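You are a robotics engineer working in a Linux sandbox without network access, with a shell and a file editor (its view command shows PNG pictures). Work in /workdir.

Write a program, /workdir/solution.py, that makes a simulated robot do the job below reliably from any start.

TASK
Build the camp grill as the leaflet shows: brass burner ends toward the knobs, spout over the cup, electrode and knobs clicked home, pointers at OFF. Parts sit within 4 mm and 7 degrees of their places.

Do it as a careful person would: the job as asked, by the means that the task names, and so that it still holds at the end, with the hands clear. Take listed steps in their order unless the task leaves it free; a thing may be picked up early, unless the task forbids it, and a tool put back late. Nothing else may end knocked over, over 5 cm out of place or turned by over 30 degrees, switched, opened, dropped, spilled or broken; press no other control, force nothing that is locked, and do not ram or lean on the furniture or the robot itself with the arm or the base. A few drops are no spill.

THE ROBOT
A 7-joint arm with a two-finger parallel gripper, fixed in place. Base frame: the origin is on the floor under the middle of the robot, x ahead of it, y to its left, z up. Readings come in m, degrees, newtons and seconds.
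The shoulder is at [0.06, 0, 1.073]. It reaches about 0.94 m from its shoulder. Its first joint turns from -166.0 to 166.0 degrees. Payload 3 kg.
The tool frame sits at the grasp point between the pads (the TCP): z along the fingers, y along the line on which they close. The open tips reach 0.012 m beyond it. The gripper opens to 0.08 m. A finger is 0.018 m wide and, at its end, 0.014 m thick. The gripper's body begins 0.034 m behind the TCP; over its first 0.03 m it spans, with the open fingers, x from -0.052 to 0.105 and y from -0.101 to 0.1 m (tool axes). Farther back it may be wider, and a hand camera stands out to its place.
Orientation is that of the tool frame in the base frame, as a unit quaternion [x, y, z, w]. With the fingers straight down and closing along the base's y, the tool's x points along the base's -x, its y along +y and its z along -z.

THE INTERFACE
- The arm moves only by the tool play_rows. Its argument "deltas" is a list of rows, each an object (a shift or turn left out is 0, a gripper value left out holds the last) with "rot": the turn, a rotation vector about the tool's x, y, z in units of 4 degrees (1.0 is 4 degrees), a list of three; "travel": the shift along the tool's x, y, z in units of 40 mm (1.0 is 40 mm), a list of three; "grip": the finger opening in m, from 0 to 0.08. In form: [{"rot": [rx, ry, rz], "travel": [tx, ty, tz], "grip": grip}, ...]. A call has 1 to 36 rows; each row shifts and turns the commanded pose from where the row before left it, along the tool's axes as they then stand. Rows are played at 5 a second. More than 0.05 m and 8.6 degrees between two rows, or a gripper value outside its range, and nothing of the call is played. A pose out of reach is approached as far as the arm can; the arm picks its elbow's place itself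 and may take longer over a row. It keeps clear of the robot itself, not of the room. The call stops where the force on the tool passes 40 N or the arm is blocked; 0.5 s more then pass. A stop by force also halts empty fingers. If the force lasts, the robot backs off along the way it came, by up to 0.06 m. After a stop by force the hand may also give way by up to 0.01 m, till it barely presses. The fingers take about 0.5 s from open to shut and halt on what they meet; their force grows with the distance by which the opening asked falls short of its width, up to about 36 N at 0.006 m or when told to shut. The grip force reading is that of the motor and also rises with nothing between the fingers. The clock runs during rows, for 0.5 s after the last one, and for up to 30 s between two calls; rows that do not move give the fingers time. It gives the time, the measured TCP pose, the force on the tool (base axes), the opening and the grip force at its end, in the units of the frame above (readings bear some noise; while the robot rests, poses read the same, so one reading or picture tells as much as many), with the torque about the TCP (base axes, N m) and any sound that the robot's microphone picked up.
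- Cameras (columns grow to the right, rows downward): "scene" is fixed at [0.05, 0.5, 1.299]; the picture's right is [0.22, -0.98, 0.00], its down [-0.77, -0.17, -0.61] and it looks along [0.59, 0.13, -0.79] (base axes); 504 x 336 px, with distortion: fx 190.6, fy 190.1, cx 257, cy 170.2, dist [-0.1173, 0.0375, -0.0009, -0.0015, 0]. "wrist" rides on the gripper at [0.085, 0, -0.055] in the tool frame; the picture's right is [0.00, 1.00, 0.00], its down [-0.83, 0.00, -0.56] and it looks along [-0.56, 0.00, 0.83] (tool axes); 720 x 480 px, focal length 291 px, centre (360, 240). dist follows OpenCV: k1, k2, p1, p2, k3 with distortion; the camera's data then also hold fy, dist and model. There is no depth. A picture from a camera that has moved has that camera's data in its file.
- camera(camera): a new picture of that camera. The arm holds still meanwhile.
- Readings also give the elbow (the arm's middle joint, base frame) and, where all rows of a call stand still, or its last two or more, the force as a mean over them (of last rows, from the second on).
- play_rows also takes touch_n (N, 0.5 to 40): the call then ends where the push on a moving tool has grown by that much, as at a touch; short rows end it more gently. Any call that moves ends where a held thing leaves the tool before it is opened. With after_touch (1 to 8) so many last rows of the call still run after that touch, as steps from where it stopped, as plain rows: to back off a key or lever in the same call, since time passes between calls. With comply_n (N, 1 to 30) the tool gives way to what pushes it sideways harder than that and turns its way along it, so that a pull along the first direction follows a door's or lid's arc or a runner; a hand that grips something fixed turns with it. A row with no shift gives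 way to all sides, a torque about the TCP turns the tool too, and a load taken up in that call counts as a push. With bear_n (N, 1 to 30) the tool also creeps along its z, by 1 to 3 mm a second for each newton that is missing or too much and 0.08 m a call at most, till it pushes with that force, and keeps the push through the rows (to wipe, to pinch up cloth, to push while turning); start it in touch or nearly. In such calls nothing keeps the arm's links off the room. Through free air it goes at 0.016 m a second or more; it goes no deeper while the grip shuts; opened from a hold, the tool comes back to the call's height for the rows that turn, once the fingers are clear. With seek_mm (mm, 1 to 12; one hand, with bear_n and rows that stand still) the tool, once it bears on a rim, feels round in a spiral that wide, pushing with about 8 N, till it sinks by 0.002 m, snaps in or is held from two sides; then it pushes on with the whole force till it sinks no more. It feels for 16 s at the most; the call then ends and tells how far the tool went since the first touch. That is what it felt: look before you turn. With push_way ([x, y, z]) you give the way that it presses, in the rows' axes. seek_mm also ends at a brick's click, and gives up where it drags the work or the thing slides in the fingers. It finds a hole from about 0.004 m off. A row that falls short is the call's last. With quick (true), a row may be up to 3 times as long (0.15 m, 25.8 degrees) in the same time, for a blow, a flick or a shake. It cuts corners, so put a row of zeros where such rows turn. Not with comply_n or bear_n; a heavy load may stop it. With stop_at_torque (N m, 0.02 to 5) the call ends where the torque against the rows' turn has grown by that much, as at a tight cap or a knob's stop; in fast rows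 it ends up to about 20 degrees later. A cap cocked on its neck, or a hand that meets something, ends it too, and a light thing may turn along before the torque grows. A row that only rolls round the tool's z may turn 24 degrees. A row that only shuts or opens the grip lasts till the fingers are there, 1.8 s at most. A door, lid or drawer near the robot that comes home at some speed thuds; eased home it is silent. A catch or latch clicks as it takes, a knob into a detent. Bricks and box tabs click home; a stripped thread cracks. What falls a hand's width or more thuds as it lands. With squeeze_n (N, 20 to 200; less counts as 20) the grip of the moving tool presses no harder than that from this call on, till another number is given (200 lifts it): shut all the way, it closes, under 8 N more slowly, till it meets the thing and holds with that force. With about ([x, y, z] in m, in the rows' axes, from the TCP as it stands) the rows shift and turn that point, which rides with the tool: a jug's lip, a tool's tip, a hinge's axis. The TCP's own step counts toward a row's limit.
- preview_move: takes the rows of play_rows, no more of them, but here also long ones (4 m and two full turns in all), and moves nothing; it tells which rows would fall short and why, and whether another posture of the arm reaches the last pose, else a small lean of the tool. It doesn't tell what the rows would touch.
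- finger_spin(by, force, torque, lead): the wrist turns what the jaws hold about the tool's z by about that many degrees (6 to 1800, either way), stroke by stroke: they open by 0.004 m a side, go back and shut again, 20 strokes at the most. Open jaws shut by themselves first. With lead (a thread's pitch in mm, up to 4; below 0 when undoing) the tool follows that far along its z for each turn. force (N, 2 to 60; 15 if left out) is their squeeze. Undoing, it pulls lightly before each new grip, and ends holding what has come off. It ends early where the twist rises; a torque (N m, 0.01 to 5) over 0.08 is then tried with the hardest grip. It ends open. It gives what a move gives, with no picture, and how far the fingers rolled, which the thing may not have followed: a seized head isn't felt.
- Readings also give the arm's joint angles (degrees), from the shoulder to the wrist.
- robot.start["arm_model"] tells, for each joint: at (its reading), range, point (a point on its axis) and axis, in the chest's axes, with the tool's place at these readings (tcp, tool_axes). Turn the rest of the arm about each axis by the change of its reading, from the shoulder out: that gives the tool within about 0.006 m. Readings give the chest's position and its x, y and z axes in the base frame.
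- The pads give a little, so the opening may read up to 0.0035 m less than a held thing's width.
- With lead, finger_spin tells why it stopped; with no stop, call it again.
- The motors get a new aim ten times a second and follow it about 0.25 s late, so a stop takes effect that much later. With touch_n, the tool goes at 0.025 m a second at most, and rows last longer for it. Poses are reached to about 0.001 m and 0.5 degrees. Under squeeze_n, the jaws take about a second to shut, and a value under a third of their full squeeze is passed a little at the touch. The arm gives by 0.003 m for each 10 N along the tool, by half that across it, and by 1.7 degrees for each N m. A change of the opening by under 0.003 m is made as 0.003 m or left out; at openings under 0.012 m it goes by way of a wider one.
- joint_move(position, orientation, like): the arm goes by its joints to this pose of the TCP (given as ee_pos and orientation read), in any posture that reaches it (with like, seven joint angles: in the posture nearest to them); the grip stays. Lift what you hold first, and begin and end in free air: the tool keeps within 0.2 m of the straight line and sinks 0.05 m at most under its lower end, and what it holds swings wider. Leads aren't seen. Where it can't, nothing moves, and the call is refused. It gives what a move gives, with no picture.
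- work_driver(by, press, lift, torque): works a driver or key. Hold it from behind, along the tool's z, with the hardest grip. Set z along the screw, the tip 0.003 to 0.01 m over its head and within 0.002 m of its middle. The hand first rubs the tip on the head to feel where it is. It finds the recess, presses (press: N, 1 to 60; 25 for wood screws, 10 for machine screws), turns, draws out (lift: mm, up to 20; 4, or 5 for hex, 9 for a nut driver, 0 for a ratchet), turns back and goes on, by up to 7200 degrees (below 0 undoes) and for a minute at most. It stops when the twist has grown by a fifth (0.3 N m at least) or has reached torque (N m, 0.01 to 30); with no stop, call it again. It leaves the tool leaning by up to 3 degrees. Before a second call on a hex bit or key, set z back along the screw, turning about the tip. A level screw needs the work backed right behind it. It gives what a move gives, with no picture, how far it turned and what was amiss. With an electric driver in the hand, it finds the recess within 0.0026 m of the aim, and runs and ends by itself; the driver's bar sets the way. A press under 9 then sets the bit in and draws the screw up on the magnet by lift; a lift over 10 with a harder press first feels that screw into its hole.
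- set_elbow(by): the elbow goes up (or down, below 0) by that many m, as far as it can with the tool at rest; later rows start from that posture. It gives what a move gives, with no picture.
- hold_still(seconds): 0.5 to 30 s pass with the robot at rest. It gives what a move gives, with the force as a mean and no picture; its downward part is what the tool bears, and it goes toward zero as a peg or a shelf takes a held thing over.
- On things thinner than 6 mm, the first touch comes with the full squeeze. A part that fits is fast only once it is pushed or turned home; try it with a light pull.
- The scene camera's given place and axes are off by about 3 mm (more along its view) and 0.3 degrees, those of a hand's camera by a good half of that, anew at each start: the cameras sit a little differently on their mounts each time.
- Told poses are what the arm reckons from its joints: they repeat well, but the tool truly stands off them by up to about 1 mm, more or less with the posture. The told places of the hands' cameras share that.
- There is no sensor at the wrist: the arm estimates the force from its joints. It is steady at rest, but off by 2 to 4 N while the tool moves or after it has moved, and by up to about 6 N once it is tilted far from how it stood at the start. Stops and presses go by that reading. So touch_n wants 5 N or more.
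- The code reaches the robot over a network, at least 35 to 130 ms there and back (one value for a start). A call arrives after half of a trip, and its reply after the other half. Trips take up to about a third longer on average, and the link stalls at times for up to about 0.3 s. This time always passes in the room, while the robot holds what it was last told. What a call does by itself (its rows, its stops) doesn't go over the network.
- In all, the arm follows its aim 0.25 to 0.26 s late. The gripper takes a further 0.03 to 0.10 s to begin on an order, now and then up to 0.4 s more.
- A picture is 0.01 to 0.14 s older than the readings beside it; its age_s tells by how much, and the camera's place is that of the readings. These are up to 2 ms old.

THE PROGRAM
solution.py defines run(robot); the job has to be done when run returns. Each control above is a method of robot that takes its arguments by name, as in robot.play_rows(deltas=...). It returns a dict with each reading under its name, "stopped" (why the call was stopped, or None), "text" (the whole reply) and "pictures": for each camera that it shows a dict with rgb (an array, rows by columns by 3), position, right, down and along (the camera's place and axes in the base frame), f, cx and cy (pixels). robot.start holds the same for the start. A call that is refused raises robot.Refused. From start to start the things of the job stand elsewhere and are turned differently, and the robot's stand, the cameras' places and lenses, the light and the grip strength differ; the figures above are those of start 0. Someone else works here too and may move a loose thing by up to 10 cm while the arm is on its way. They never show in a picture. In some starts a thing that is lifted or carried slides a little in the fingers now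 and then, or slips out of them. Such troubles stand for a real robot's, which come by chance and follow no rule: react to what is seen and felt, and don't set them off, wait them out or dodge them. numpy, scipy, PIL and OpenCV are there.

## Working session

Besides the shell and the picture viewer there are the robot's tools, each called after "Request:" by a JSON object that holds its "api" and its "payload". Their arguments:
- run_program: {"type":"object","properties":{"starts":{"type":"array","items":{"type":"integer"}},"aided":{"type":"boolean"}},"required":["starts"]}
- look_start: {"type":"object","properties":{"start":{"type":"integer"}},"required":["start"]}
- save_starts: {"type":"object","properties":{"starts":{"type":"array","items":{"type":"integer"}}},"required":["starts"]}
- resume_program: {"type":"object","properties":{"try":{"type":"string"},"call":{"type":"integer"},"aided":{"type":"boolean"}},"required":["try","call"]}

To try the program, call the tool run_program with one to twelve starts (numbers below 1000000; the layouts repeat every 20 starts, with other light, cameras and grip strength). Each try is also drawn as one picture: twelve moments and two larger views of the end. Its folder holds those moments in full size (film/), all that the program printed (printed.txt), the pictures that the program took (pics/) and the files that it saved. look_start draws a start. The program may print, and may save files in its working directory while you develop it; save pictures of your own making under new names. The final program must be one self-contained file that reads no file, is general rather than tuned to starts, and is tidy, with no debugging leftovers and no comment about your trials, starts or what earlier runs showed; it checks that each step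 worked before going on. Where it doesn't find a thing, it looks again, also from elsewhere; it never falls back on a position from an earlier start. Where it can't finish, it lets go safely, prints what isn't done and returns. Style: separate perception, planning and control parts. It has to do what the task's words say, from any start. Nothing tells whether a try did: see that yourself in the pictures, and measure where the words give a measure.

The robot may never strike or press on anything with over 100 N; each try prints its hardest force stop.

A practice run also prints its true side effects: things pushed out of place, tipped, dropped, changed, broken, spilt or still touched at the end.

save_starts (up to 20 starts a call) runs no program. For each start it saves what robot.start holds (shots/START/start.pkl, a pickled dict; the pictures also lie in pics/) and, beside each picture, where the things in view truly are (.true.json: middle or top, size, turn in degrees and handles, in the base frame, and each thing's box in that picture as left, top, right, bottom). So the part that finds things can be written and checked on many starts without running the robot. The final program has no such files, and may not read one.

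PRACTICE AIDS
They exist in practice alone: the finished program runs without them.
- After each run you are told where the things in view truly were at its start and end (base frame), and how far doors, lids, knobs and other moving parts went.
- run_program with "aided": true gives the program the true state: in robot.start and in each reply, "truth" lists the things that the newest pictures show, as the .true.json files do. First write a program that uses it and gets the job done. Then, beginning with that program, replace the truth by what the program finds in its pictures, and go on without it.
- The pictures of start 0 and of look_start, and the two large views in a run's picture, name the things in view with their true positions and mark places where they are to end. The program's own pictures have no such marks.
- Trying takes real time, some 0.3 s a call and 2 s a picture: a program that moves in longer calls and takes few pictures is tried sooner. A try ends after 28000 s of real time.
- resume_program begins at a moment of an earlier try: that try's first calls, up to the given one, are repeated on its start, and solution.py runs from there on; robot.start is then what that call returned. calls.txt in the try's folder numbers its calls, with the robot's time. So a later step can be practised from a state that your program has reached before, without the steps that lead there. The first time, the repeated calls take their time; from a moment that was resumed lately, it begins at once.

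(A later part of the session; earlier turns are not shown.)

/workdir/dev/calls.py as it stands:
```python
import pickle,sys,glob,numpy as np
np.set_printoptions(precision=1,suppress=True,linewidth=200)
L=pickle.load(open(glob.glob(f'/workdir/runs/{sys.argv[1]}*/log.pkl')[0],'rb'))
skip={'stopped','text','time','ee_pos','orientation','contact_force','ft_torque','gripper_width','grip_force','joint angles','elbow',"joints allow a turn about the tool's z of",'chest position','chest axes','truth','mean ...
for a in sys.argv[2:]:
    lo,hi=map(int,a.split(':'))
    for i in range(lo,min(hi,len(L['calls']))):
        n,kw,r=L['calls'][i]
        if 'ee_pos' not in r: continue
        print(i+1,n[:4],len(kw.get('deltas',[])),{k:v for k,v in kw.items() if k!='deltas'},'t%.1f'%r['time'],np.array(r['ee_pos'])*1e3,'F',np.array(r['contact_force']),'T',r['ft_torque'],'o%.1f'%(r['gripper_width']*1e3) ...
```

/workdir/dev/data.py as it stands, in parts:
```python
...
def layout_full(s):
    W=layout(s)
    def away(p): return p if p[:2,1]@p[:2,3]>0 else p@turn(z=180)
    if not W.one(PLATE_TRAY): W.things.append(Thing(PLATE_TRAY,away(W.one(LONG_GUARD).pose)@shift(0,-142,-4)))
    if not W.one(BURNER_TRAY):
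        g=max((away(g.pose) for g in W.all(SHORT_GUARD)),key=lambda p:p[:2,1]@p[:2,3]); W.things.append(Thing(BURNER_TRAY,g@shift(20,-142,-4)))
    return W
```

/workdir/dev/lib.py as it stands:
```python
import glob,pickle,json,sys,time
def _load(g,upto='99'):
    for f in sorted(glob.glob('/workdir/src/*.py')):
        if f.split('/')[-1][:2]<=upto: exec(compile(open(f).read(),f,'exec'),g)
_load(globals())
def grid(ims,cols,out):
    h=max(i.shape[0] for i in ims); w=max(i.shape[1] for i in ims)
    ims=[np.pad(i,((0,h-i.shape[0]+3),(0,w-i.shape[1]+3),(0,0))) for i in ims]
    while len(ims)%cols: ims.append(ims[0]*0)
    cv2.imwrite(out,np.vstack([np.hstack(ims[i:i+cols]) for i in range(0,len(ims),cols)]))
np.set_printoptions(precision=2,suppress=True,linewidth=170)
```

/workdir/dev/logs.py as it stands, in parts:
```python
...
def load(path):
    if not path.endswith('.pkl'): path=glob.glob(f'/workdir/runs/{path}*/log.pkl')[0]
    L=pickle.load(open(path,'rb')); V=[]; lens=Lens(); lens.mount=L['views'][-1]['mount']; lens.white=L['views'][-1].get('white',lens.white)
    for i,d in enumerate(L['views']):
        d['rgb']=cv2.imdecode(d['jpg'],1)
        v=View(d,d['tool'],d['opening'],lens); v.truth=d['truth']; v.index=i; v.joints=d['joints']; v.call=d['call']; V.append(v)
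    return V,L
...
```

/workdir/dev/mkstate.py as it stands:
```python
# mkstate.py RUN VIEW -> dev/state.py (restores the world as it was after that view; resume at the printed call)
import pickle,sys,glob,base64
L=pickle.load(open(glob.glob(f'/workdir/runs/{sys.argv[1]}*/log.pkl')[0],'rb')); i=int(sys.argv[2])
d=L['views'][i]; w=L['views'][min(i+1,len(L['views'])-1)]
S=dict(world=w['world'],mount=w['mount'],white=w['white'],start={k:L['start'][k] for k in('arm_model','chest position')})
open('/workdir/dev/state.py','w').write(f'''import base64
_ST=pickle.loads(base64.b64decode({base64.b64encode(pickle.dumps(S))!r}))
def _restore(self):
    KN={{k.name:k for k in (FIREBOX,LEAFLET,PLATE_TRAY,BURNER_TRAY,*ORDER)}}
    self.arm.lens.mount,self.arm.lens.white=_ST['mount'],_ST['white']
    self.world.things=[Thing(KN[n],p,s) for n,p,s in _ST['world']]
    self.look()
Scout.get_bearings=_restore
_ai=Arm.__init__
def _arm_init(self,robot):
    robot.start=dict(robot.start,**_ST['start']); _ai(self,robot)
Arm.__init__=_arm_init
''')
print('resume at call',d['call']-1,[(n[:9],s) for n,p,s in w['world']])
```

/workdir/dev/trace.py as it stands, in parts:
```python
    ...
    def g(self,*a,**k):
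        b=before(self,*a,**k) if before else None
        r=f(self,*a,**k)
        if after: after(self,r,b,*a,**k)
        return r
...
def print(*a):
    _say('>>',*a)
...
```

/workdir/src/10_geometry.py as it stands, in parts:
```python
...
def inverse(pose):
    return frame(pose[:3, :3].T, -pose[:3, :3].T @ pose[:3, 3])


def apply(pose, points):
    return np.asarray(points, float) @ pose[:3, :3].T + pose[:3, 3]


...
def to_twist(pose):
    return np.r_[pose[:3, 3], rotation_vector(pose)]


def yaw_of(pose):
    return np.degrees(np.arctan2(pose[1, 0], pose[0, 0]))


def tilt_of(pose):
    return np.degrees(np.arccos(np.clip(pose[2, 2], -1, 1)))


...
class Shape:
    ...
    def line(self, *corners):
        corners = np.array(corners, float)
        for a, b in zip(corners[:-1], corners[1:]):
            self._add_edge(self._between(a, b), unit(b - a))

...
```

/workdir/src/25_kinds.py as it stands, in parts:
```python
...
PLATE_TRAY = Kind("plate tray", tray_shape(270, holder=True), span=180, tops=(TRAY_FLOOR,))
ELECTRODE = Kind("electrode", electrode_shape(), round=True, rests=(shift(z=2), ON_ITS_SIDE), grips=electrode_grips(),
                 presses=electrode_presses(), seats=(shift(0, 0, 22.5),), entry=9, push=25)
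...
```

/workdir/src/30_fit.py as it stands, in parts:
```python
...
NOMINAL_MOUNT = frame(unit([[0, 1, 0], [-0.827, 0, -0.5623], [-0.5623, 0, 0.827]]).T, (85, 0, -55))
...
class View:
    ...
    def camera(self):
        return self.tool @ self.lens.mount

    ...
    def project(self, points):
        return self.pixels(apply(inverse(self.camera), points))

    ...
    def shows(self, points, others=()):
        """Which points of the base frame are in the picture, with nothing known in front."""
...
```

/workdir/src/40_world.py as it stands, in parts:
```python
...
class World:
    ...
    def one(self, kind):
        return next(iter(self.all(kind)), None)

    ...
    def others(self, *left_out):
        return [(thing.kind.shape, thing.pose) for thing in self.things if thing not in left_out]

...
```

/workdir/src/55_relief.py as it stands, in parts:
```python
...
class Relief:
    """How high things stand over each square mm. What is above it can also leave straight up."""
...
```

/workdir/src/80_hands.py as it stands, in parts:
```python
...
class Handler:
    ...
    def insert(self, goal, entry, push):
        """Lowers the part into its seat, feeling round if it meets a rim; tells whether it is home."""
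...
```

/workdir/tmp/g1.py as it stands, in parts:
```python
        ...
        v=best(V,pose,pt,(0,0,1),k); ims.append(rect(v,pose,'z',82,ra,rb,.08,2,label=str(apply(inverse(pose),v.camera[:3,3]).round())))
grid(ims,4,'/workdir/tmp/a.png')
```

```bash
cd /workdir; cat > tmp/e1.py <<'E'
import sys; sys.path.insert(0,'dev')
from data import *
ims=[]
for s in range(20):
    W=layout_full(s); t=W.one(ELECTRODE)
    if not t: print(s,'none'); continue
    if tilt_of(t.pose)<45: continue
    tr=W.one(PLATE_TRAY).pose
    R=Relief(W.others(),yaw_of(tr)); H=R.maps[0]
    c=apply(R.to_map@tr,(19.5,-135,0))[:2].astype(int)
    crop=H[c[0]-70:c[0]+70,c[1]-45:c[1]+65]
    im=cv2.applyColorMap(np.clip((crop-740)*7,0,255).astype(np.uint8).T[::-1],cv2.COLORMAP_TURBO)
    im=cv2.resize(im,None,fx=2.6,fy=2.6,interpolation=cv2.INTER_NEAREST); cv2.putText(im,str(s),(5,20),0,.7,(255,255,255),2); ims.append(im)
    print(s,apply(inverse(tr),t.middle),(inverse(tr)@t.pose)[:2,2])
grid(ims,4,'tmp/a.png')
E
python3 tmp/e1.py; ls runs | tr '\n' ' '
```

```text
0 [   8.49 -145.66   10.5 ] [ 0.92 -0.39]
1 [  10.61 -117.51    9.5 ] [-0.98  0.17]
2 [  29.86 -153.28   10.5 ] [-0.97  0.22]
4 [   2.83 -131.52    9.5 ] [-0.19 -0.98]
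5 [  14.14 -113.97    9.5 ] [0.91 0.42]
7 [   2.83 -120.21    9.5 ] [-0.97 -0.22]
9 [   8.77 -145.84    9.5 ] [ 0.86 -0.52]
10 [   4.95 -151.45    9.5 ] [-0.93  0.37]
11 [   2.83 -119.63    9.5 ] [ 0.19 -0.98]
13 none
14 [   5.66 -117.38    9.5 ] [ 0.96 -0.29]
15 [  34.65 -109.6     9.5 ] [0.97 0.22]
16 [  16.97 -108.32    9.5 ] [ 0.64 -0.77]
18 none
19 [  22.63 -112.56    9.5 ] [0.68 0.73]
002_start1 003_start2 004_start16 005_start7 006_start8 008_start8 009_start20 009_start23 009_start24 009_start27 010_start12 010_start13 010_start15 010_start17 010_start18 010_start2 010_start6 010_start9 011_start12 012_start12 013_start12 014_start17 014_start6 015_start6 016_start6 017_start6 018_start6 019_start6 020_start0 020_start1 020_start12 020_start4 
```

View /workdir/tmp/a.png

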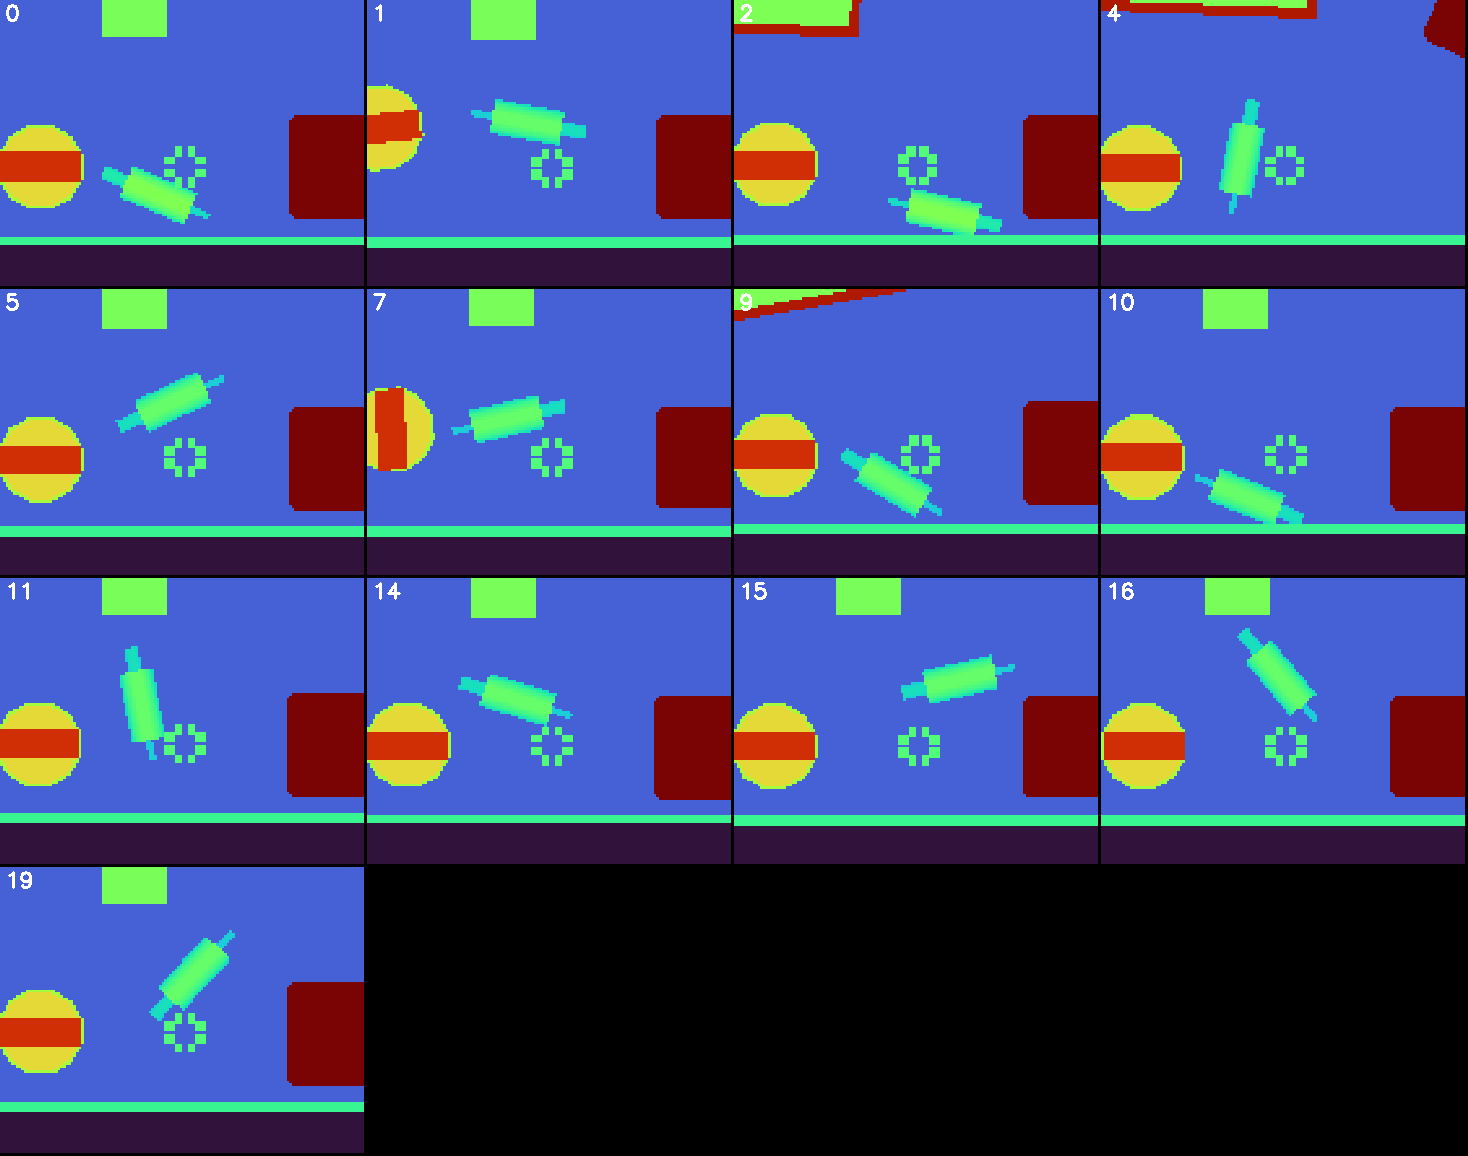

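```bash
cd /workdir; cat > tmp/e2.py <<'E'
import sys; sys.path.insert(0,'dev')
from data import *
for r in ['020_start0','020_start1/','020_start12','020_start4','014_start17','014_start6']:
    L=pickle.load(open(f'runs/{r}/log.pkl','rb')); V=L['views']
    print(r,'mount',to_twist(inverse(NOMINAL_MOUNT)@V[11]['mount']),'tool-frame',(V[11]['mount']-NOMINAL_MOUNT)[:3,3],'f',V[0]['f'],V[0]['cx'],V[0]['cy'])
    for i in (7,9,10): print('  ',i,[(n[:6],round(p[2,3],1)) for n,p,s in V[i].get('world',[])][:9])
    print('  ',[(t['name'][-8:],t['foot_top_z']) for t in V[5]['truth']][:5])
E
python3 tmp/e2.py
```

```text
020_start0 mount [-0.31 -1.97 -0.56  0.14  0.05  0.12] tool-frame [ 1.95 -0.31  0.64] f 291.2 360.0 240.0
   7 [('firebo', np.float64(736.6)), ('leafle', np.float64(739.6)), ('plate ', np.float64(736.0)), ('burner', np.float64(736.7))]
   9 [('firebo', np.float64(736.6)), ('leafle', np.float64(739.6)), ('plate ', np.float64(736.0)), ('burner', np.float64(736.7))]
   10 [('firebo', np.float64(736.6)), ('leafle', np.float64(738.9)), ('plate ', np.float64(737.1)), ('burner', np.float64(736.9)), ('long w', np.float64(740.0)), ('short ', np.float64(740.6)), ('short ', np.float64(740.3)), ('cookin', np.float64(745.6)), ('grease', np.float64(741.9))]
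   [(' firebox', [0.74, 0.822]), ('ner tube', [0.744, 0.76]), ('e shield', [0.744, 0.763]), ('ner tube', [0.744, 0.76]), ('e shield', [0.744, 0.763])]
020_start1/ mount [ 1.26 -0.2   0.05  0.14  0.04  0.26] tool-frame [0.14 1.26 0.15] f 291.2 360.0 240.0
   7 [('firebo', np.float64(740.9)), ('leafle', np.float64(741.9)), ('plate ', np.float64(740.4)), ('burner', np.float64(741.2))]
   9 [('firebo', np.float64(740.9)), ('leafle', np.float64(741.9)), ('plate ', np.float64(740.4)), ('burner', np.float64(741.2))]
   10 [('firebo', np.float64(740.9)), ('leafle', np.float64(741.8)), ('plate ', np.float64(741.0)), ('burner', np.float64(741.2)), ('long w', np.float64(743.5)), ('short ', np.float64(745.6)), ('short ', np.float64(744.9)), ('cookin', np.float64(744.2)), ('grease', np.float64(745.1))]
   [(' firebox', [0.74, 0.822]), ('ner tube', [0.744, 0.76]), ('e shield', [0.744, 0.763]), ('ner tube', [0.744, 0.76]), ('e shield', [0.744, 0.763])]
020_start12 mount [-0.08  1.43  0.08 -0.08  0.23 -0.11] tool-frame [-1.22 -0.08 -0.74] f 291.2 360.0 240.0
   7 [('firebo', np.float64(740.2)), ('leafle', np.float64(742.5)), ('plate ', np.float64(739.4)), ('burner', np.float64(741.1))]
   9 [('firebo', np.float64(740.2)), ('leafle', np.float64(742.5)), ('plate ', np.float64(739.4)), ('burner', np.float64(741.1))]
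   10 [('firebo', np.float64(740.1)), ('leafle', np.float64(742.8)), ('plate ', np.float64(740.3)), ('burner', np.float64(740.6)), ('long w', np.float64(743.6)), ('short ', np.float64(744.1)), ('short ', np.float64(744.1)), ('cookin', np.float64(743.4)), ('grease', np.float64(744.7))]
   [(' firebox', [0.74, 0.822]), ('ner tube', [0.744, 0.76]), ('e shield', [0.744, 0.763]), ('ner tube', [0.744, 0.76]), ('e shield', [0.744, 0.763])]
020_start4 mount [-0.61  0.8  -0.08  0.02 -0.25 -0.07] tool-frame [-0.61 -0.61 -0.51] f 291.2 360.0 240.0
   7 [('firebo', np.float64(741.1)), ('leafle', np.float64(744.7)), ('plate ', np.float64(741.3)), ('burner', np.float64(740.7))]
   9 [('firebo', np.float64(741.1)), ('leafle', np.float64(744.7)), ('plate ', np.float64(741.3)), ('burner', np.float64(740.7))]
   10 [('firebo', np.float64(741.1)), ('leafle', np.float64(743.8)), ('plate ', np.float64(741.1)), ('burner', np.float64(741.4)), ('long w', np.float64(744.2)), ('short ', np.float64(745.3)), ('short ', np.float64(746.1)), ('cookin', np.float64(745.4)), ('grease', np.float64(743.9))]
   [(' firebox', [0.74, 0.822]), ('ner tube', [0.744, 0.76]), ('e shield', [0.744, 0.763]), ('ner tube', [0.744, 0.76]), ('e shield', [0.744, 0.763])]
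014_start17 mount [ 1.45 -2.47  0.09  0.08 -0.34 -0.02] tool-frame [2.   1.45 1.46] f 291.2 360.0 240.0
   7 [('firebo', np.float64(735.4)), ('leafle', np.float64(739.7)), ('plate ', np.float64(736.5)), ('burner', np.float64(735.5))]
   9 [('firebo', np.float64(735.4)), ('leafle', np.float64(739.7)), ('plate ', np.float64(736.5)), ('burner', np.float64(735.5))]
   10 [('firebo', np.float64(735.4)), ('leafle', np.float64(738.3)), ('plate ', np.float64(735.3)), ('burner', np.float64(735.9)), ('long w', np.float64(738.9)), ('short ', np.float64(740.2)), ('short ', np.float64(739.9)), ('cookin', np.float64(738.9)), ('grease', np.float64(742.2))]
   [(' firebox', [0.74, 0.822]), ('ner tube', [0.744, 0.76]), ('e shield', [0.744, 0.763]), ('ner tube', [0.744, 0.76]), ('e shield', [0.744, 0.763])]
014_start6 mount [ 0.95 -0.57 -0.26  0.01  0.07  0.13] tool-frame [0.62 0.95 0.11] f 291.2 360.0 240.0
   7 [('firebo', np.float64(739.2)), ('leafle', np.float64(742.0)), ('plate ', np.float64(738.7)), ('burner', np.float64(739.4))]
   9 [('firebo', np.float64(739.2)), ('leafle', np.float64(742.0)), ('plate ', np.float64(738.7)), ('burner', np.float64(739.4))]
   10 [('firebo', np.float64(739.2)), ('leafle', np.float64(741.7)), ('plate ', np.float64(738.7)), ('burner', np.float64(739.3)), ('long w', np.float64(743.0)), ('short ', np.float64(742.7)), ('short ', np.float64(742.4)), ('cookin', np.float64(743.0)), ('grease', np.float64(743.5))]
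   [(' firebox', [0.74, 0.822]), ('ner tube', [0.744, 0.76]), ('e shield', [0.744, 0.763]), ('ner tube', [0.744, 0.76]), ('e shield', [0.744, 0.763])]
```

```bash
cd /workdir; grep -l "left the tool" runs/*/calls.txt runs/*/trace.txt 2>/dev/null; cat > dev/slips.py <<'E'
import pickle,sys,glob,numpy as np
np.set_printoptions(precision=0,suppress=True,linewidth=200)
for f in sorted(sum([glob.glob(f'/workdir/runs/{a}*/log.pkl') for a in sys.argv[1:]],[])):
    L=pickle.load(open(f,'rb')); C=[(i,c) for i,c in enumerate(L['calls']) if 'ee_pos' in c[2]]; g=None; n=0
    for i,(name,kw,r) in C:
        if 'squeeze_n' in kw: g=(i,r); n+=1
        if 'left the tool' in str(r['stopped']) and g:
            print(f.split('/')[-2],'grip#',n,'call',i+1,'w%.0f'%(g[1]['gripper_width']*1e3),'dt %.1f'%(r['time']-g[1]['time']),'moved',(np.array(r['ee_pos'])-g[1]['ee_pos'])*1e3,'at',np.array(r['ee_pos'])*1e3,r.get('heard'))
    print('   ',f.split('/')[-2],'grips',n)
E
python3 dev/slips.py 01 02; cat runs/020_start12/trace.txt | grep -v "] q " | tail -42 | cut -c1-200
```

```text
runs/016_start6/trace.txt
runs/020_start12/trace.txt
    010_start12 grips 0
    010_start13 grips 0
    010_start15 grips 0
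    010_start17 grips 0
    010_start18 grips 0
    010_start2 grips 0
    010_start6 grips 0
    010_start9 grips 0
    011_start12 grips 0
    012_start12 grips 4
013_start12 grip# 2 call 93 w20 dt 5.7 moved [-7. 16. 90.] at [473. 115. 850.] None
    013_start12 grips 2
014_start17 grip# 1 call 56 w12 dt 8.3 moved [209. -60.  91.] at [243. 407. 865.] None
    014_start17 grips 1
    014_start6 grips 7
    015_start6 grips 5
016_start6 grip# 10 call 412 w4 dt 7.0 moved [ 88. -41. 107.] at [282. 504. 877.] None
016_start6 grip# 11 call 449 w4 dt 6.7 moved [ 47. -26. 101.] at [284. 531. 872.] None
016_start6 grip# 14 call 681 w4 dt 56.7 moved [  43. -137.  167.] at [ 517.   98. 1006.] None
    016_start6 grips 14
    017_start6 grips 1
    018_start6 grips 6
    019_start6 grips 3
    020_start0 grips 1
    020_start1 grips 16
020_start12 grip# 7 call 308 w11 dt 14.2 moved [ 540. -266.  106.] at [455. 320. 881.] None
    020_start12 grips 8
    020_start4 grips 0
[465|v86] refit leaflet 0.71 [ 0.7  0.8 -0.   0.  -0.  -0.2] z742.5
[465|v86] refit plate tray 0.82 [ 0.2  0.   0.3 -0.1 -0.   0. ] z740.5
[465|v86] refit burner tray 0.84 [ 0.2 -0.3  0.2  0.  -0.   0. ] z740.5
[465|v86] refit long wind guard 0.78 [ 0.  -0.1 -0.1  0.  -0.   0.1] z743.7
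[465|v86] refit short wind guard 0.77 [ 0.9  0.1 -0.3  0.   0.  -0.2] z744.1
[465|v86] refit short wind guard 0.77 [ 0.5 -0.1  0.   0.   0.  -0.3] z744.2
[465|v86] refit cooking plate 0.82 [ 0.4 -0.1  0.5 -0.  -0.   0. ] z743.7
[465|v86] refit electrode 0.81 [ 0.3 -0.   0.1 -0.   0.   0. ] z762.3
[465|v86] refit flame shield 0.85 [ 1.7 -0.  -0.1  0.   0.   0. ] z792.5
[465|v86] refit flame shield 0.87 [ 0.1  0.1  0.3  0.  -0.   0.1] z792.6
[465|v86] refit grease cup 0.86 [-0.2  1.3  0.3 -0.   0.   0.1] z769.6
[465|v86] refit knob 0.66 [-0.7 -0.4 -0.5  0.  -0.  -2.6] z801.2
[465|v86] stray knob [] TRUE [('grill knob', [0.426, 0.291, 0.814], -47.0, 131), ('grill knob', [0.392, 0.256, 0.816], -45.0, 0)]
[465|v86] >> no knob was found
[465|v86] RECOVER no knob was found None [ 391.4  331.4 1004.6] None
[481|v89] refit firebox 0.83 [-0.1  0.1 -0.  -0.   0.1 -0. ] z740.1
[481|v89] refit leaflet 0.76 [-0.4 -0.5  0.1  0.  -0.   0.1] z742.6
[481|v89] refit burner tray 0.87 [-0.1  0.1 -0.   0.   0.  -0. ] z740.5
[481|v89] refit short wind guard 0.72 [-0.3 -0.3  0.3  0.   0.  -0.2] z744.4
[481|v89] refit short wind guard 0.77 [-0.4  0.1  0.1  0.  -0.   0.5] z744.4
[481|v89] refit electrode 0.81 [-0.2 -0.1 -0.1  0.  -0.   0. ] z762.2
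[481|v89] refit flame shield 0.80 [-1.6  0.1  0.4  0.  -0.  -0. ] z792.8
[481|v89] refit flame shield 0.78 [-0.7 -0.   0.1  0.   0.  -0.1] z792.6
[481|v89] refit grease cup 0.78 [-0.1  0.1 -0.2 -0.   0.  -0.3] z769.4
[481|v89] refit knob 0.67 [ 0.7  0.3  0.2 -0.   0.   2.8] z801.3
[481|v89] stray knob [] TRUE [('grill knob', [0.426, 0.291, 0.814], -47.0, 131), ('grill knob', [0.392, 0.256, 0.816], -45.0, 0)]
[505|v95] refit firebox 0.80 [ 0.1 -0.3  0.2 -0.  -0.1  0. ] z740.3
[505|v95] refit leaflet 0.69 [ 0.4  0.7  0.   0.  -0.  -0.2] z742.7
[505|v95] refit plate tray 0.82 [-0.   0.2 -0.1  0.  -0.  -0. ] z740.4
[505|v95] refit burner tray 0.84 [ 0.  -0.2  0.4 -0.  -0.   0. ] z740.8
[505|v95] refit long wind guard 0.76 [ 0.1  0.1  0.2  0.  -0.1 -0.1] z743.9
[505|v95] refit short wind guard 0.75 [ 0.3  0.3 -0.   0.  -0.   0.2] z744.3
[505|v95] refit short wind guard 0.78 [ 0.6  0.  -0.1  0.   0.  -0.4] z744.3
[505|v95] refit cooking plate 0.82 [-0.1  0.2 -0.1  0.  -0.  -0. ] z743.6
[505|v95] refit electrode 0.75 [ 0.1 -0.   0.  -0.   0.   0. ] z762.4
[505|v95] refit flame shield 0.82 [ 1.6 -0.3 -0.5  0.   0.  -0. ] z792.5
[505|v95] refit flame shield 0.80 [ 0.7  0.1  0.1  0.  -0.   0.1] z792.9
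[505|v95] refit grease cup 0.80 [ 0.  -0.7 -0.3 -0.   0.   0.4] z769.3
[505|v95] refit knob 0.66 [-0.7 -0.1 -0.2 -0.  -0.   0.6] z801.4
[505|v95] stray knob [] TRUE [('grill knob', [0.426, 0.291, 0.814], -47.0, 131), ('grill knob', [0.392, 0.256, 0.816], -45.0, 0)]
[505|v95] >> no knob was found
[505|v95] cpu 257
```

```bash
cd /workdir; grep -v "] q " runs/020_start1/trace.txt | awk '/cooking plate in place/{f=1} f' | cut -c1-190 | head -120
```

```text
[416|v70] >> cooking plate in place
[416|v70] seat cooking plate [ 1.5 -0.8  1.6]
[417|v70] plan short wind guard ('0.3', np.float64(16.8), array([ 0.,  0., 61.]), 'h-45', 'p12', None)
[422|v71] refit short wind guard 0.80 [-0.9 -0.1 -0.4 -0.  -0.  -0. ] z745.1
[422|v71] plan short wind guard ('0.3', np.float64(16.8), array([ 0.,  0., 61.]), 'h-45', 'p12', None)
[426|v72] refit short wind guard 0.81 [ 0.4  0.4 -0.5 -0.  -0.1 -0.2] z744.6
[429|v72] sink 6 err [-0.1  0.1  6.3] [-0.2 -0.   0.4] F [ 2.  -1.1 -0.6] None
[430|v72] sink 0 err [-0.1 -0.1  0.3] [-0.  -0.4  0.1] F [1.1 1.5 1. ] None
[435|v73] hold 0.87 [-0.1  0.1 -0.8  0.   0.3  0.1] o2.1 F [ 0.1  0.8 -2.5]
[439|v74] hold 0.79 [-0.   0.   0.  -0.1 -0.  -0.1] o2.1 F [ 0.2  0.8 -1.2]
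[439|v74] refit firebox 0.63 [-0.9 -0.8 -0.4 -0.   0.1 -0.1] z740.0
[441|v74] sink 32 err [-0.1  0.4 31.5] [0.  0.2 0. ] F [ 0.4  1.1 -2.5] None
[443|v75] hold 0.80 [ 0.1 -0.   0.   0.   0.1  0. ] o2.1 F [ 0.5  1.2 -2.4]
[443|v75] refit firebox 0.53 [ 0.   0.3 -0.   0.   0.  -0. ] z740.0
[444|v75] guide [ 3.5  0.7 18.2  0.4  2.6  0.1] F [ 1.  -1.5 -0.6] stopped in row 13: the force o
[447|v75] sink -5 err [-0.4  0.4 22.8] [ 0.  -0.4 -0.3] F [ 0.5 -0.1  0.7] stopped in row 3: the force on
[451|v75] put short 2.2 clicks 3
[453|v76] refit firebox 0.54 [ 0.   0.3 -0.3 -0.   0.1 -0.1] z739.7
[453|v76] refit short wind guard 0.87 [-0.5 -0.4 -0.   0.  -0.  -0.1] z802.1
[453|v76] >> short wind guard in place
[453|v76] seat short wind guard [-0.3 -1.5  2.4]
[454|v76] plan short wind guard ('0.5', np.float64(16.8), array([ 0.,  0., 61.]), 'h-45', 'p12', None)
[458|v77] refit short wind guard 0.69 [-1.5  0.4  0.1 -0.  -0.  -0.1] z744.9
[458|v77] plan short wind guard ('0.5', np.float64(16.8), array([ 0.,  0., 61.]), 'h-45', 'p12', None)
[462|v78] refit short wind guard 0.77 [ 0.2 -0.1  0.4  0.   0.  -0.1] z745.3
[465|v78] sink 6 err [0.4 0.3 6. ] [0.4 0.3 0.3] F [ 0.4 -0.2 -1. ] None
[466|v78] sink 0 err [-0.8 -0.4 -0.2] [-0.  -0.1 -0.2] F [ 0.6 -1.6 -1.1] None
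[471|v79] hold 0.87 [ 0.6  0.1  0.1  0.  -0.1  0.1] o2.1 F [ 0.4  0.9 -2. ]
[475|v80] hold 0.88 [ 0.  -0.   0.1 -0.   0.  -0. ] o2.1 F [ 2.2  0.1 -1.3]
[475|v80] refit firebox 0.58 [-0.3 -0.7  0.1  0.   0.  -0. ] z739.7
[477|v80] sink 32 err [-1.1  0.7 31.2] [-0.4  0.1 -0.4] F [0.7 0.4 0.8] None
[479|v81] hold 0.93 [ 0.   0.  -0.  -0.1 -0.  -0. ] o2.1 F [0.7 0.3 1.1]
[479|v81] refit firebox 0.56 [-0.2  0.6 -0.1  0.   0.   0. ] z739.7
[480|v81] guide [ 0.4 -0.5 18.3  0.1  2.4 -0.3] F [-1.3  0.2  0.4] stopped in row 11: the force o
[483|v81] sink -5 err [ 0.3  0.  23.3] [-0.1 -0.2 -0. ] F [-0.4 -0.2  0.1] stopped in row 3: the force on
[489|v82] hold 0.80 [-0.1 -0.  -0.3 -0.1 -4.3 -0. ] o2.1 F [ 1.6  1.4 -0.6]
[489|v82] refit firebox 0.56 [-0.1 -0.1  0.1  0.   0.  -0. ] z739.7
[493|v82] sink 32 err [ 0.3 -0.5 33.2] [-0.3  0.1 -0. ] F [-0.1  0.5  0.2] None
[495|v83] hold 0.91 [ 0.  0. -0.  0.  0.  0.] o2.1 F [0.  0.4 0. ]
[495|v83] refit firebox 0.48 [-0.   0.1  0.1  0.   0.   0.1] z739.8
[496|v83] guide [ 0.2 -0.2 18.1 -0.2  2.2 -0. ] F [ 0.5 -1.5 -0.5] stopped in row 12: the force o
[499|v83] sink -5 err [ 0.2  0.4 23.5] [ 0.2 -0.2 -0.1] F [ 0.1 -1.4  0.2] stopped in row 3: the force on
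[505|v84] hold 0.79 [-0.4 -0.   0.2  0.6 -4.9  0. ] o2.1 F [ 0.3 -0.6 -3. ]
[505|v84] refit firebox 0.56 [ 0.1 -0.3 -0.  -0.   0.  -0.1] z739.7
[509|v84] sink 32 err [ 0.5  0.1 32.3] [0.3 0.1 0. ] F [ 1.4 -0.6 -2.3] None
[511|v85] hold 0.91 [ 0.   0.  -0.1  0.1 -0.1 -0. ] o2.1 F [ 1.3 -0.7 -2.4]
[511|v85] refit firebox 0.48 [-0.3  0.5 -0.1 -0.   0.   0.1] z739.6
[512|v85] guide [-0.3 -0.4 18.  -0.   1.7 -0.1] F [-1.1 -0.3 -0.8] stopped in row 10: the force o
[515|v85] sink -5 err [-0.1 -0.4 24.3] [-0.1  0.3 -0.1] F [0.7 0.  1.3] stopped in row 2: the force on
[521|v86] hold 0.81 [-0.2 -0.   1.8 -0.3 -0.2  0.1] o1.8 F [ 1.6  0.2 -3.7]
[521|v86] refit firebox 0.73 [ 0.3 -0.  -0.1 -0.  -0.  -0.1] z739.5
[523|v86] sink 32 err [ 0.1  0.1 32.1] [-0.   0.   0.2] F [ 1.4  0.3 -0.9] None
[525|v87] hold 0.82 [ 0.1  0.  -1.7 -0.4 -1.6 -0.2] o1.8 F [ 1.5  0.4 -1. ]
[525|v87] refit firebox 0.56 [-0.4  0.1  0.1 -0.   0.   0.1] z739.6
[526|v87] guide [ 0.5 -0.7 18.6 -0.1  2.2  0.3] F [ 2.2 -2.5  0.8] stopped in row 13: the force o
[529|v87] sink -5 err [ 0.7 -0.  23.5] [ 0.2 -0.6 -0. ] F [ 0.  -0.1 -0.9] stopped in row 3: the force on
[531|v87] >> the short wind guard did not go in
[531|v87] RECOVER the short wind guard did not go in short wind guard [527.6 308.6 905.4] None
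[536|v87] sink -8 err [ 0.4 -0.6  3.2] [0.  0.4 0. ] F [1.4 1.1 0.6] stopped in row 4: the force on
[553|v90] refit firebox 0.56 [ 0.5  0.4  0.2  0.  -0.1  0. ] z739.8
[553|v90] refit leaflet 0.79 [-0.5  0.2 -0.2  0.   0.  -0. ] z741.7
[553|v90] refit burner tray 0.87 [-0.5 -0.7  0.3 -0.   0.   0.1] z741.5
[553|v90] refit knob 0.58 [ 1.8 -2.9 -0.  -0.   0.  -1.8] z801.1
[553|v90] refit knob 0.64 [ 2.1 -2.6  0.8 -0.   0.  -0.1] z802.1
[553|v90] refit cooking plate 0.70 [-0.   0.1 -0.1  0.  -0.  -0.1] z814.7
[553|v90] refit short wind guard 0.70 [ 4.6  1.3 -4.2  1.  -1.6 -0.3] z744.3
[554|v90] plan knob ('0.1', np.int64(25), array([ 0. ,  0. , 31.8]), 'h-47', 'p1', None)
[558|v91] refit knob 0.70 [-0.7  0.3  0.1  0.  -0.   1.6] z802.2
[558|v91] plan knob ('0.1', np.int64(25), array([ 0. ,  0. , 31.8]), 'h-45', 'p1', None)
[562|v92] refit knob 0.63 [-0.4 -0.3  0.5 -0.   0.  -1.3] z802.7
[565|v92] sink 6 err [-0.1 -0.9  5.5] [-0.1  0.   0.4] F [ 1.5  1.3 -0.2] None
[566|v92] sink 0 err [0.2 0.4 0.7] [-0.   0.1 -0.1] F [ 0.2  1.1 -0.4] None
[571|v93] hold 0.58 [-0.   0.1 -0.6 -0.   0.1  0. ] o11.1 F [-1.  -0.9 -2.3]
[575|v94] hold 0.64 [ 0.1  0.  -0.2 -0.   0.1 -0. ] o11.1 F [-0.8  0.3 -1.8]
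[575|v94] refit firebox 0.57 [ 0.1 -0.7  0.2 -0.  -0.  -0.3] z740.0
[577|v94] sink 24 err [ 0.1  0.  24.1] [-0.2 -0.3  0. ] F [ 1.4 -0.1 -2. ] None
[579|v95] hold 0.57 [ 0.1  0.  -0.1 -0.   0.1 -0. ] o11.1 F [ 1.7 -0.3 -2.2]
[579|v95] refit firebox 0.49 [-0.2  1.  -0.3  0.  -0.  -0.4] z739.7
[582|v95] sink -5 err [-0.7  0.2 15.9] [-0.  -0.   0.1] F [ 0.8 -1.8  0.3] stopped in row 4: the force on
[586|v95] put short 2.5 clicks 4
[588|v96] refit firebox 0.57 [ 0.1 -0.9 -0.1  0.  -0.   0.3] z739.7
[588|v96] refit knob 0.56 [-1.3 -0.   1.6  0.1 -1.3 -0.2] z805.0
[588|v96] >> the knob may not sit right
[588|v96] RECOVER the knob may not sit right None [583.4 310.7 894.4] None
[605|v99] refit firebox 0.58 [ 0.4 -0.2 -0.1 -0.   0.1  0.1] z739.6
[605|v99] refit leaflet 0.76 [-0.6 -0.   0.3 -0.  -0.   0.1] z741.9
[605|v99] refit burner tray 0.89 [ 0.2  0.2 -0.  -0.   0.  -0. ] z741.5
[605|v99] refit knob 0.69 [-0.2 -0.6  1.2  0.   0.   0.9] z802.0
[605|v99] refit cooking plate 0.73 [-0.  0.  0. -0.  0. -0.] z814.4
[605|v99] refit short wind guard 0.75 [ 0.  -0.  -0.1 -0.   0.   0.1] z744.2
[605|v99] refit knob 0.69 [ 2.7 -0.3 -0.8 -0.   0.   0.2] z803.9
[606|v99] plan knob ('0.1', np.int64(25), array([ 0. ,  0. , 31.8]), 'h-47', 'p0', None)
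[610|v100] refit knob 0.71 [-0.6  0.2  0.1 -0.   0.   0. ] z802.1
[610|v100] plan knob ('0.1', np.int64(25), array([ 0. ,  0. , 31.8]), 'h-47', 'p0', None)
[614|v101] refit knob 0.64 [-0.2 -0.1  0.5 -0.  -0.  -0.3] z802.5
[617|v101] sink 6 err [ 0.2 -0.5  6.5] [-0.3  0.2  0. ] F [ 1.6 -0.2  0.7] None
[618|v101] sink 0 err [-0.6 -0.3 -0.7] [0.2 0.1 0.2] F [ 0.2 -1.6 -0.9] None
[623|v102] hold 0.56 [ 0.   0.1 -0.4 -0.   0.1 -0. ] o11.1 F [ 1.8 -1.1 -3. ]
[627|v103] hold 0.63 [ 0.1  0.  -0.1 -0.   0.1 -0. ] o11.1 F [ 1.9  1.4 -2.5]
[627|v103] refit firebox 0.63 [-0.3 -0.2  0.1  0.  -0.  -0.6] z739.7
[629|v103] sink 24 err [-0.2  0.2 24.4] [-0.2 -0.1 -0.2] F [ 1.1 -1.1  0.1] None
[631|v104] hold 0.56 [ 0.1 -0.  -0.1 -0.   0.1 -0. ] o11.1 F [ 1.2 -1.2 -0.2]
[631|v104] refit firebox 0.58 [ 0.4 -0.1 -0.3 -0.   0.   0.1] z739.4
[634|v104] sink -5 err [-0.2 -0.5 14.9] [0.5 0.2 0.3] F [-0.2 -0.1  0.7] stopped in row 3: the force on
[638|v104] put short 2.5 clicks 5
[640|v105] refit firebox 0.68 [-0.3 -0.4 -0.5 -0.   0.   0. ] z738.9
[640|v105] refit knob 0.57 [ 0.1 -0.5  0.8 -1.  -3.1  0.3] z804.0
[640|v105] >> the knob may not sit right
[640|v105] RECOVER the knob may not sit right None [516.  247.5 893. ] None
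[656|v108] refit firebox 0.55 [ 2.   0.4  1.  -0.1 -0.2 -0.8] z739.9
[656|v108] refit burner tray 0.87 [-0.   0.1  0.  -0.  -0.   0. ] z741.5
[656|v108] refit grease cup 0.81 [-0.2  1.9  0.1  0.   0.   0.8] z769.9
[656|v108] refit cooking plate 0.44 [-0.3  0.2 -0.3 -0.  -0.   0. ] z814.5
[656|v108] refit short wind guard 0.69 [0.1 0.6 0.3 0.  0.  0.2] z744.5
[656|v108] refit knob 0.60 [-0.1 -2.6 -0.6 -0.1  0.  -2.2] z803.3
[656|v108] refit knob 0.59 [ 0.4  1.1 -0.7  0.1 -0.   0.9] z804.8
[657|v108] plan knob ('0.1', np.int64(25), array([ 0. ,  0. , 31.8]), 'h-49', 'p1', None)
[661|v109] refit knob 0.69 [-0.9  0.8  0.1  0.   0.   1.8] z803.4
[661|v109] plan knob ('0.1', np.int64(25), array([ 0. ,  0. , 31.8]), 'h-47', 'p1', None)
[665|v110] refit knob 0.61 [-0.8 -0.1 -0.  -0.   0.   0. ] z803.3
```

```bash
cd /workdir/dev; sed -i 's|glob.glob(f./workdir/runs/{path}\*/log.pkl.)\[0\]|sorted(glob.glob(f"/workdir/runs/{path}*/log.pkl"))[0]|' logs.py; sed -i "s|glob.glob(f'/workdir/runs/{sys.argv\[1\]}\*/log.pkl')\[0\]|sorted(glob.glob(f'/workdir/runs/{sys.argv[1]}*/log.pkl'))[0]|" calls.py mkstate.py; python3 ov.py 020_start1 2 1.1 - 75 80 83 86
```

```text
(no output)
```

View /workdir/tmp/a.png

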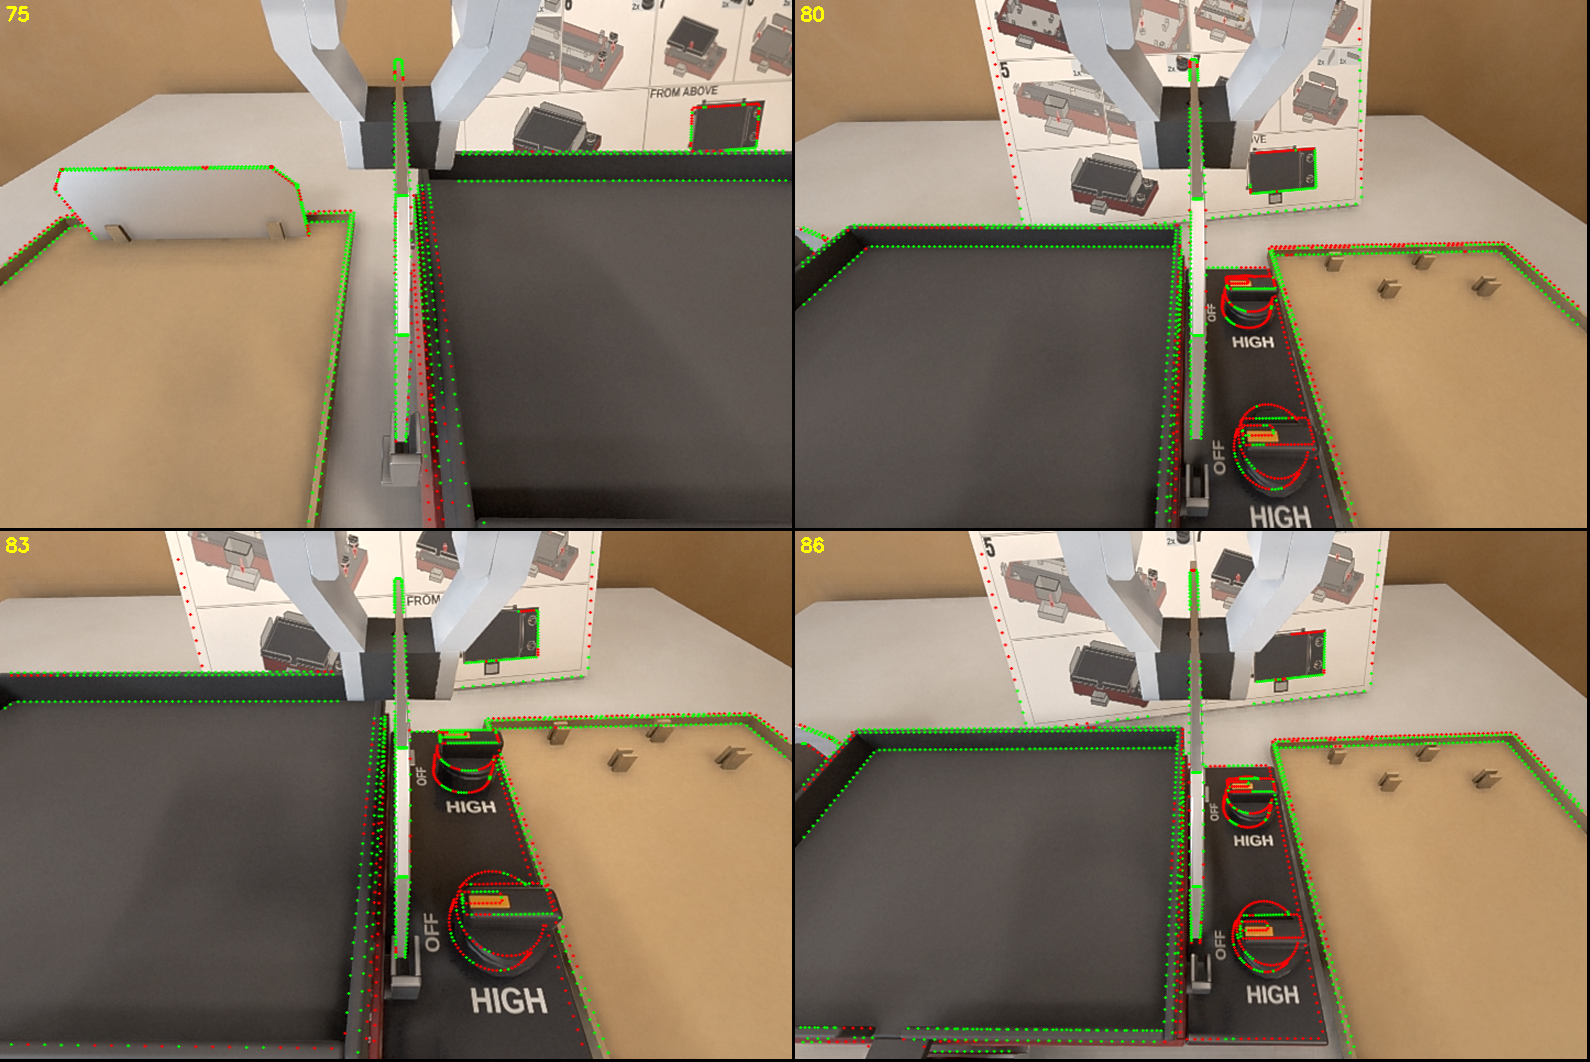

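```bash
cd /workdir; cat dev/tools.py | head -60; cat > tmp/c1.py <<'E'
import sys; sys.path.insert(0,'dev')
from data import *
V,L=load('020_start1')
def rect(v,pose,c,half,z,sc=14):
    g=np.stack(np.meshgrid(np.arange(-half[0],half[0],1/sc)+c[0],-np.arange(-half[1],half[1],1/sc)+c[1]),-1)
    P=apply(pose,np.c_[g.reshape(-1,2),np.full(g.size//2,z)])
    im=cv2.remap(np.clip(v.rgb*v.gain,0,255).astype(np.uint8),v.project(P).reshape(g.shape).astype(np.float32),None,cv2.INTER_CUBIC)[...,::-1].copy()
    im=(255*(im/255.)**.7).astype(np.uint8)
    for k in range(-20,21,5):
        x=int((k+half[0])*sc); y=int((k+half[1])*sc)
        cv2.line(im,(x,0),(x,10 if k else 25),(0,255,255)); cv2.line(im,(0,y),(10 if k else 25,y),(0,255,255))
    cv2.putText(im,f'{v.index} {c}',(30,30),0,.5,(0,255,0)); return im
ims=[]
fb=lambda i:[p for n,p,s in L['views'][i+1]['world'] if n=='firebox'][0]
best=[]
for i in range(6,66):
    p=fb(max(i,9))
    for c in [(127.7*a,62*b) for a in (-1,1) for b in (-1,1)]+[(92*a,97.8) for a in (-1,1)]:
        q=apply(p,[(*c,82)]); e=apply(inverse(p),V[i].camera[:3,3])-(*c,82)
        if V[i].shows(q)[0] and e[2]/np.linalg.norm(e)>.85: best.append((np.linalg.norm(e),i,c))
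best.sort(); seen={}
for d,i,c in best:
    if seen.get(c,0)<2 and len(ims)<10: seen[c]=seen.get(c,0)+1; ims.append(rect(V[i],fb(max(i,9)),c,(11,11),82)); print(round(d),i,c,apply(inverse(fb(max(i,9))),V[i].camera[:3,3]))
for i,c in ((75,(-127.7,-62)),(83,(127.7,-62)),(85,(127.7,-62)),(87,(127.7,-62)),(80,(127.7,-62))): ims.append(rect(V[i],fb(i),c,(11,11),82))
grid(ims,5,'tmp/a.png')
E
python3 tmp/c1.py
```

```text
from lib import *
def told_tool(d):
    cam=frame(Rotation.from_matrix(np.array([d['right'],d['down'],d['along']]).T).as_matrix(),np.array(d['position'])*1e3)
    return cam@inverse(NOMINAL_MOUNT)
def load_views(path,mount=None):
    L=pickle.load(open(path,'rb'))
    mount=Lens()
    off=np.mean([told_tool(d)[:3,3]-d['p']*1e3 for d in L],0)
    V=[View(d,shift(*-off)@told_tool(d),d['w']*1e3,mount) for d in L]
    for v,d in zip(V,L): v.truth=d.get('truth'); v.tag=d.get('tag')
    return V
def draw(view,items,sc=2,crop=None,flip=True,gam=.75,others=()):
    im=np.clip(view.rgb*view.gain,0,255)[...,::-1]
    im=cv2.resize((255*(im/255.)**gam).astype(np.uint8),None,fx=sc,fy=sc,interpolation=cv2.INTER_CUBIC)
    allp=[]
    for shape,pose in items:
        pts,pix,n,_=visible_edges(view,shape,pose,others)
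        if not len(pts): continue
        off,st=nearest_edges(view,pix,n,2.5); allp.append(pix)
        for p,o,s in zip(pix,off,st):
            col=(0,255,0) if abs(o)<1 and s>3 else (0,0,255)
            cv2.circle(im,tuple(np.round(((p+.5)*sc-.5)*16).astype(int)),16,col,-1,cv2.LINE_AA,4)
    if crop is not None and allp:
        c=np.vstack(allp); c=((c.min(0)+c.max(0))/2*sc).astype(int)
        im=np.pad(im,((crop,crop),(crop,crop),(0,0)))[c[1]+crop//2:c[1]+crop//2+crop,c[0]+crop//2:c[0]+crop//2+crop]
    return np.ascontiguousarray(im[::-1,::-1] if flip else im)
def triang(V,shape,pose,reach=3,others=(),ids=None):
    """per edge offsets"""
    rows={}
    for v in V:
        pts,pix,n,idx=visible_edges(v,shape,pose,others,reach)
        if not len(pts): continue
        _,a,o,w=match_edges(v,shape,pose,reach,others); a=a@pose[:3,:3]
        for k,i in enumerate(idx):
            if i<len(shape.points): rows.setdefault(shape.edge_ids[i],[]).append((i,a[k,:3],o[k],w[k]))
    for e in sorted(rows):
        if ids is not None and e not in ids: continue
        I,A,o,w=map(np.array,zip(*rows[e])); P=shape.points[shape.edge_ids==e]; T=shape.tangents[shape.edge_ids==e]
        circ=np.ptp(T,axis=0).max()>.5; c=P.mean(0)
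        if circ: A=np.c_[A,(A*unit(shape.points[I]-c)).sum(1)]
        S=np.ones(A.shape[1])*2
        st=robust_solve(A,o,w,S,np.zeros(len(S)),reach*.5); st=robust_solve(A,o-A@st,w,S,np.zeros(len(S)),.7)+st
        inl=((abs(o-A@st)<.7)*w).sum()/len(o)
        print(f'{e:3d}','circ' if circ else 'line',c,('r=%.2f'%np.linalg.norm(P[0]-c) if circ else 'xyz'[abs(T[0]).argmax()]),'->',c+st[:3],('r=%.2f'%(np.linalg.norm(P[0]-c)+st[3]) if circ else ''),f'n={len(o)} inl={inl:.2f}')
def rect(v,pose,plane,h,ra,rb,res=.1,step=5,gam=.75,label=''):
    a=np.arange(ra[0],ra[1],res); b=np.arange(rb[1],rb[0],-res)
    A,B=np.meshgrid(a,b); H=np.full_like(A,h)
    P=np.stack({'z':(A,B,H),'y':(A,H,B),'x':(H,A,B)}[plane],-1)
    vs=v if isinstance(v,list) else [v]
    st=[]
    for w in vs:
        px=w.project(apply(pose,P))
        if len(vs)>1 and not w.shows(apply(pose,P[::20,::20].reshape(-1,3))).all(): continue
        st.append(cv2.remap(np.clip(w.rgb*w.gain,0,255)[...,::-1].astype('f4'),px.astype('f4'),None,cv2.INTER_CUBIC))
    im=(255*(np.clip(np.median(st,0),0,255)/255.)**gam).astype(np.uint8).copy(); ov=im.copy()
    for g in np.arange(np.ceil(ra[0]/step)*step,ra[1],step):
        x=int(round((g-ra[0])/res)); cv2.line(ov,(x,0),(x,im.shape[0]),(0,255,0),1)
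    for g in np.arange(np.ceil(rb[0]/step)*step,rb[1],step):
        y=int(round((rb[1]-g)/res)); cv2.line(ov,(0,y),(im.shape[1],y),(0,255,0),1)
    im=cv2.addWeighted(im,.7,ov,.3,0)
110 38 (-92, 97.8) [-85.36  45.09 178.15]
189 7 (127.7, -62) [101.16 -17.98 263.77]
194 6 (92, 97.8) [ 42.8   50.98 263.45]
200 7 (127.7, 62) [101.16 -17.98 263.77]
201 6 (127.7, 62) [ 42.8   50.98 263.45]
204 15 (-127.7, -62) [ -96.48 -163.58  255.69]
208 8 (127.7, -62) [ 31.79 -88.8  264.17]
```

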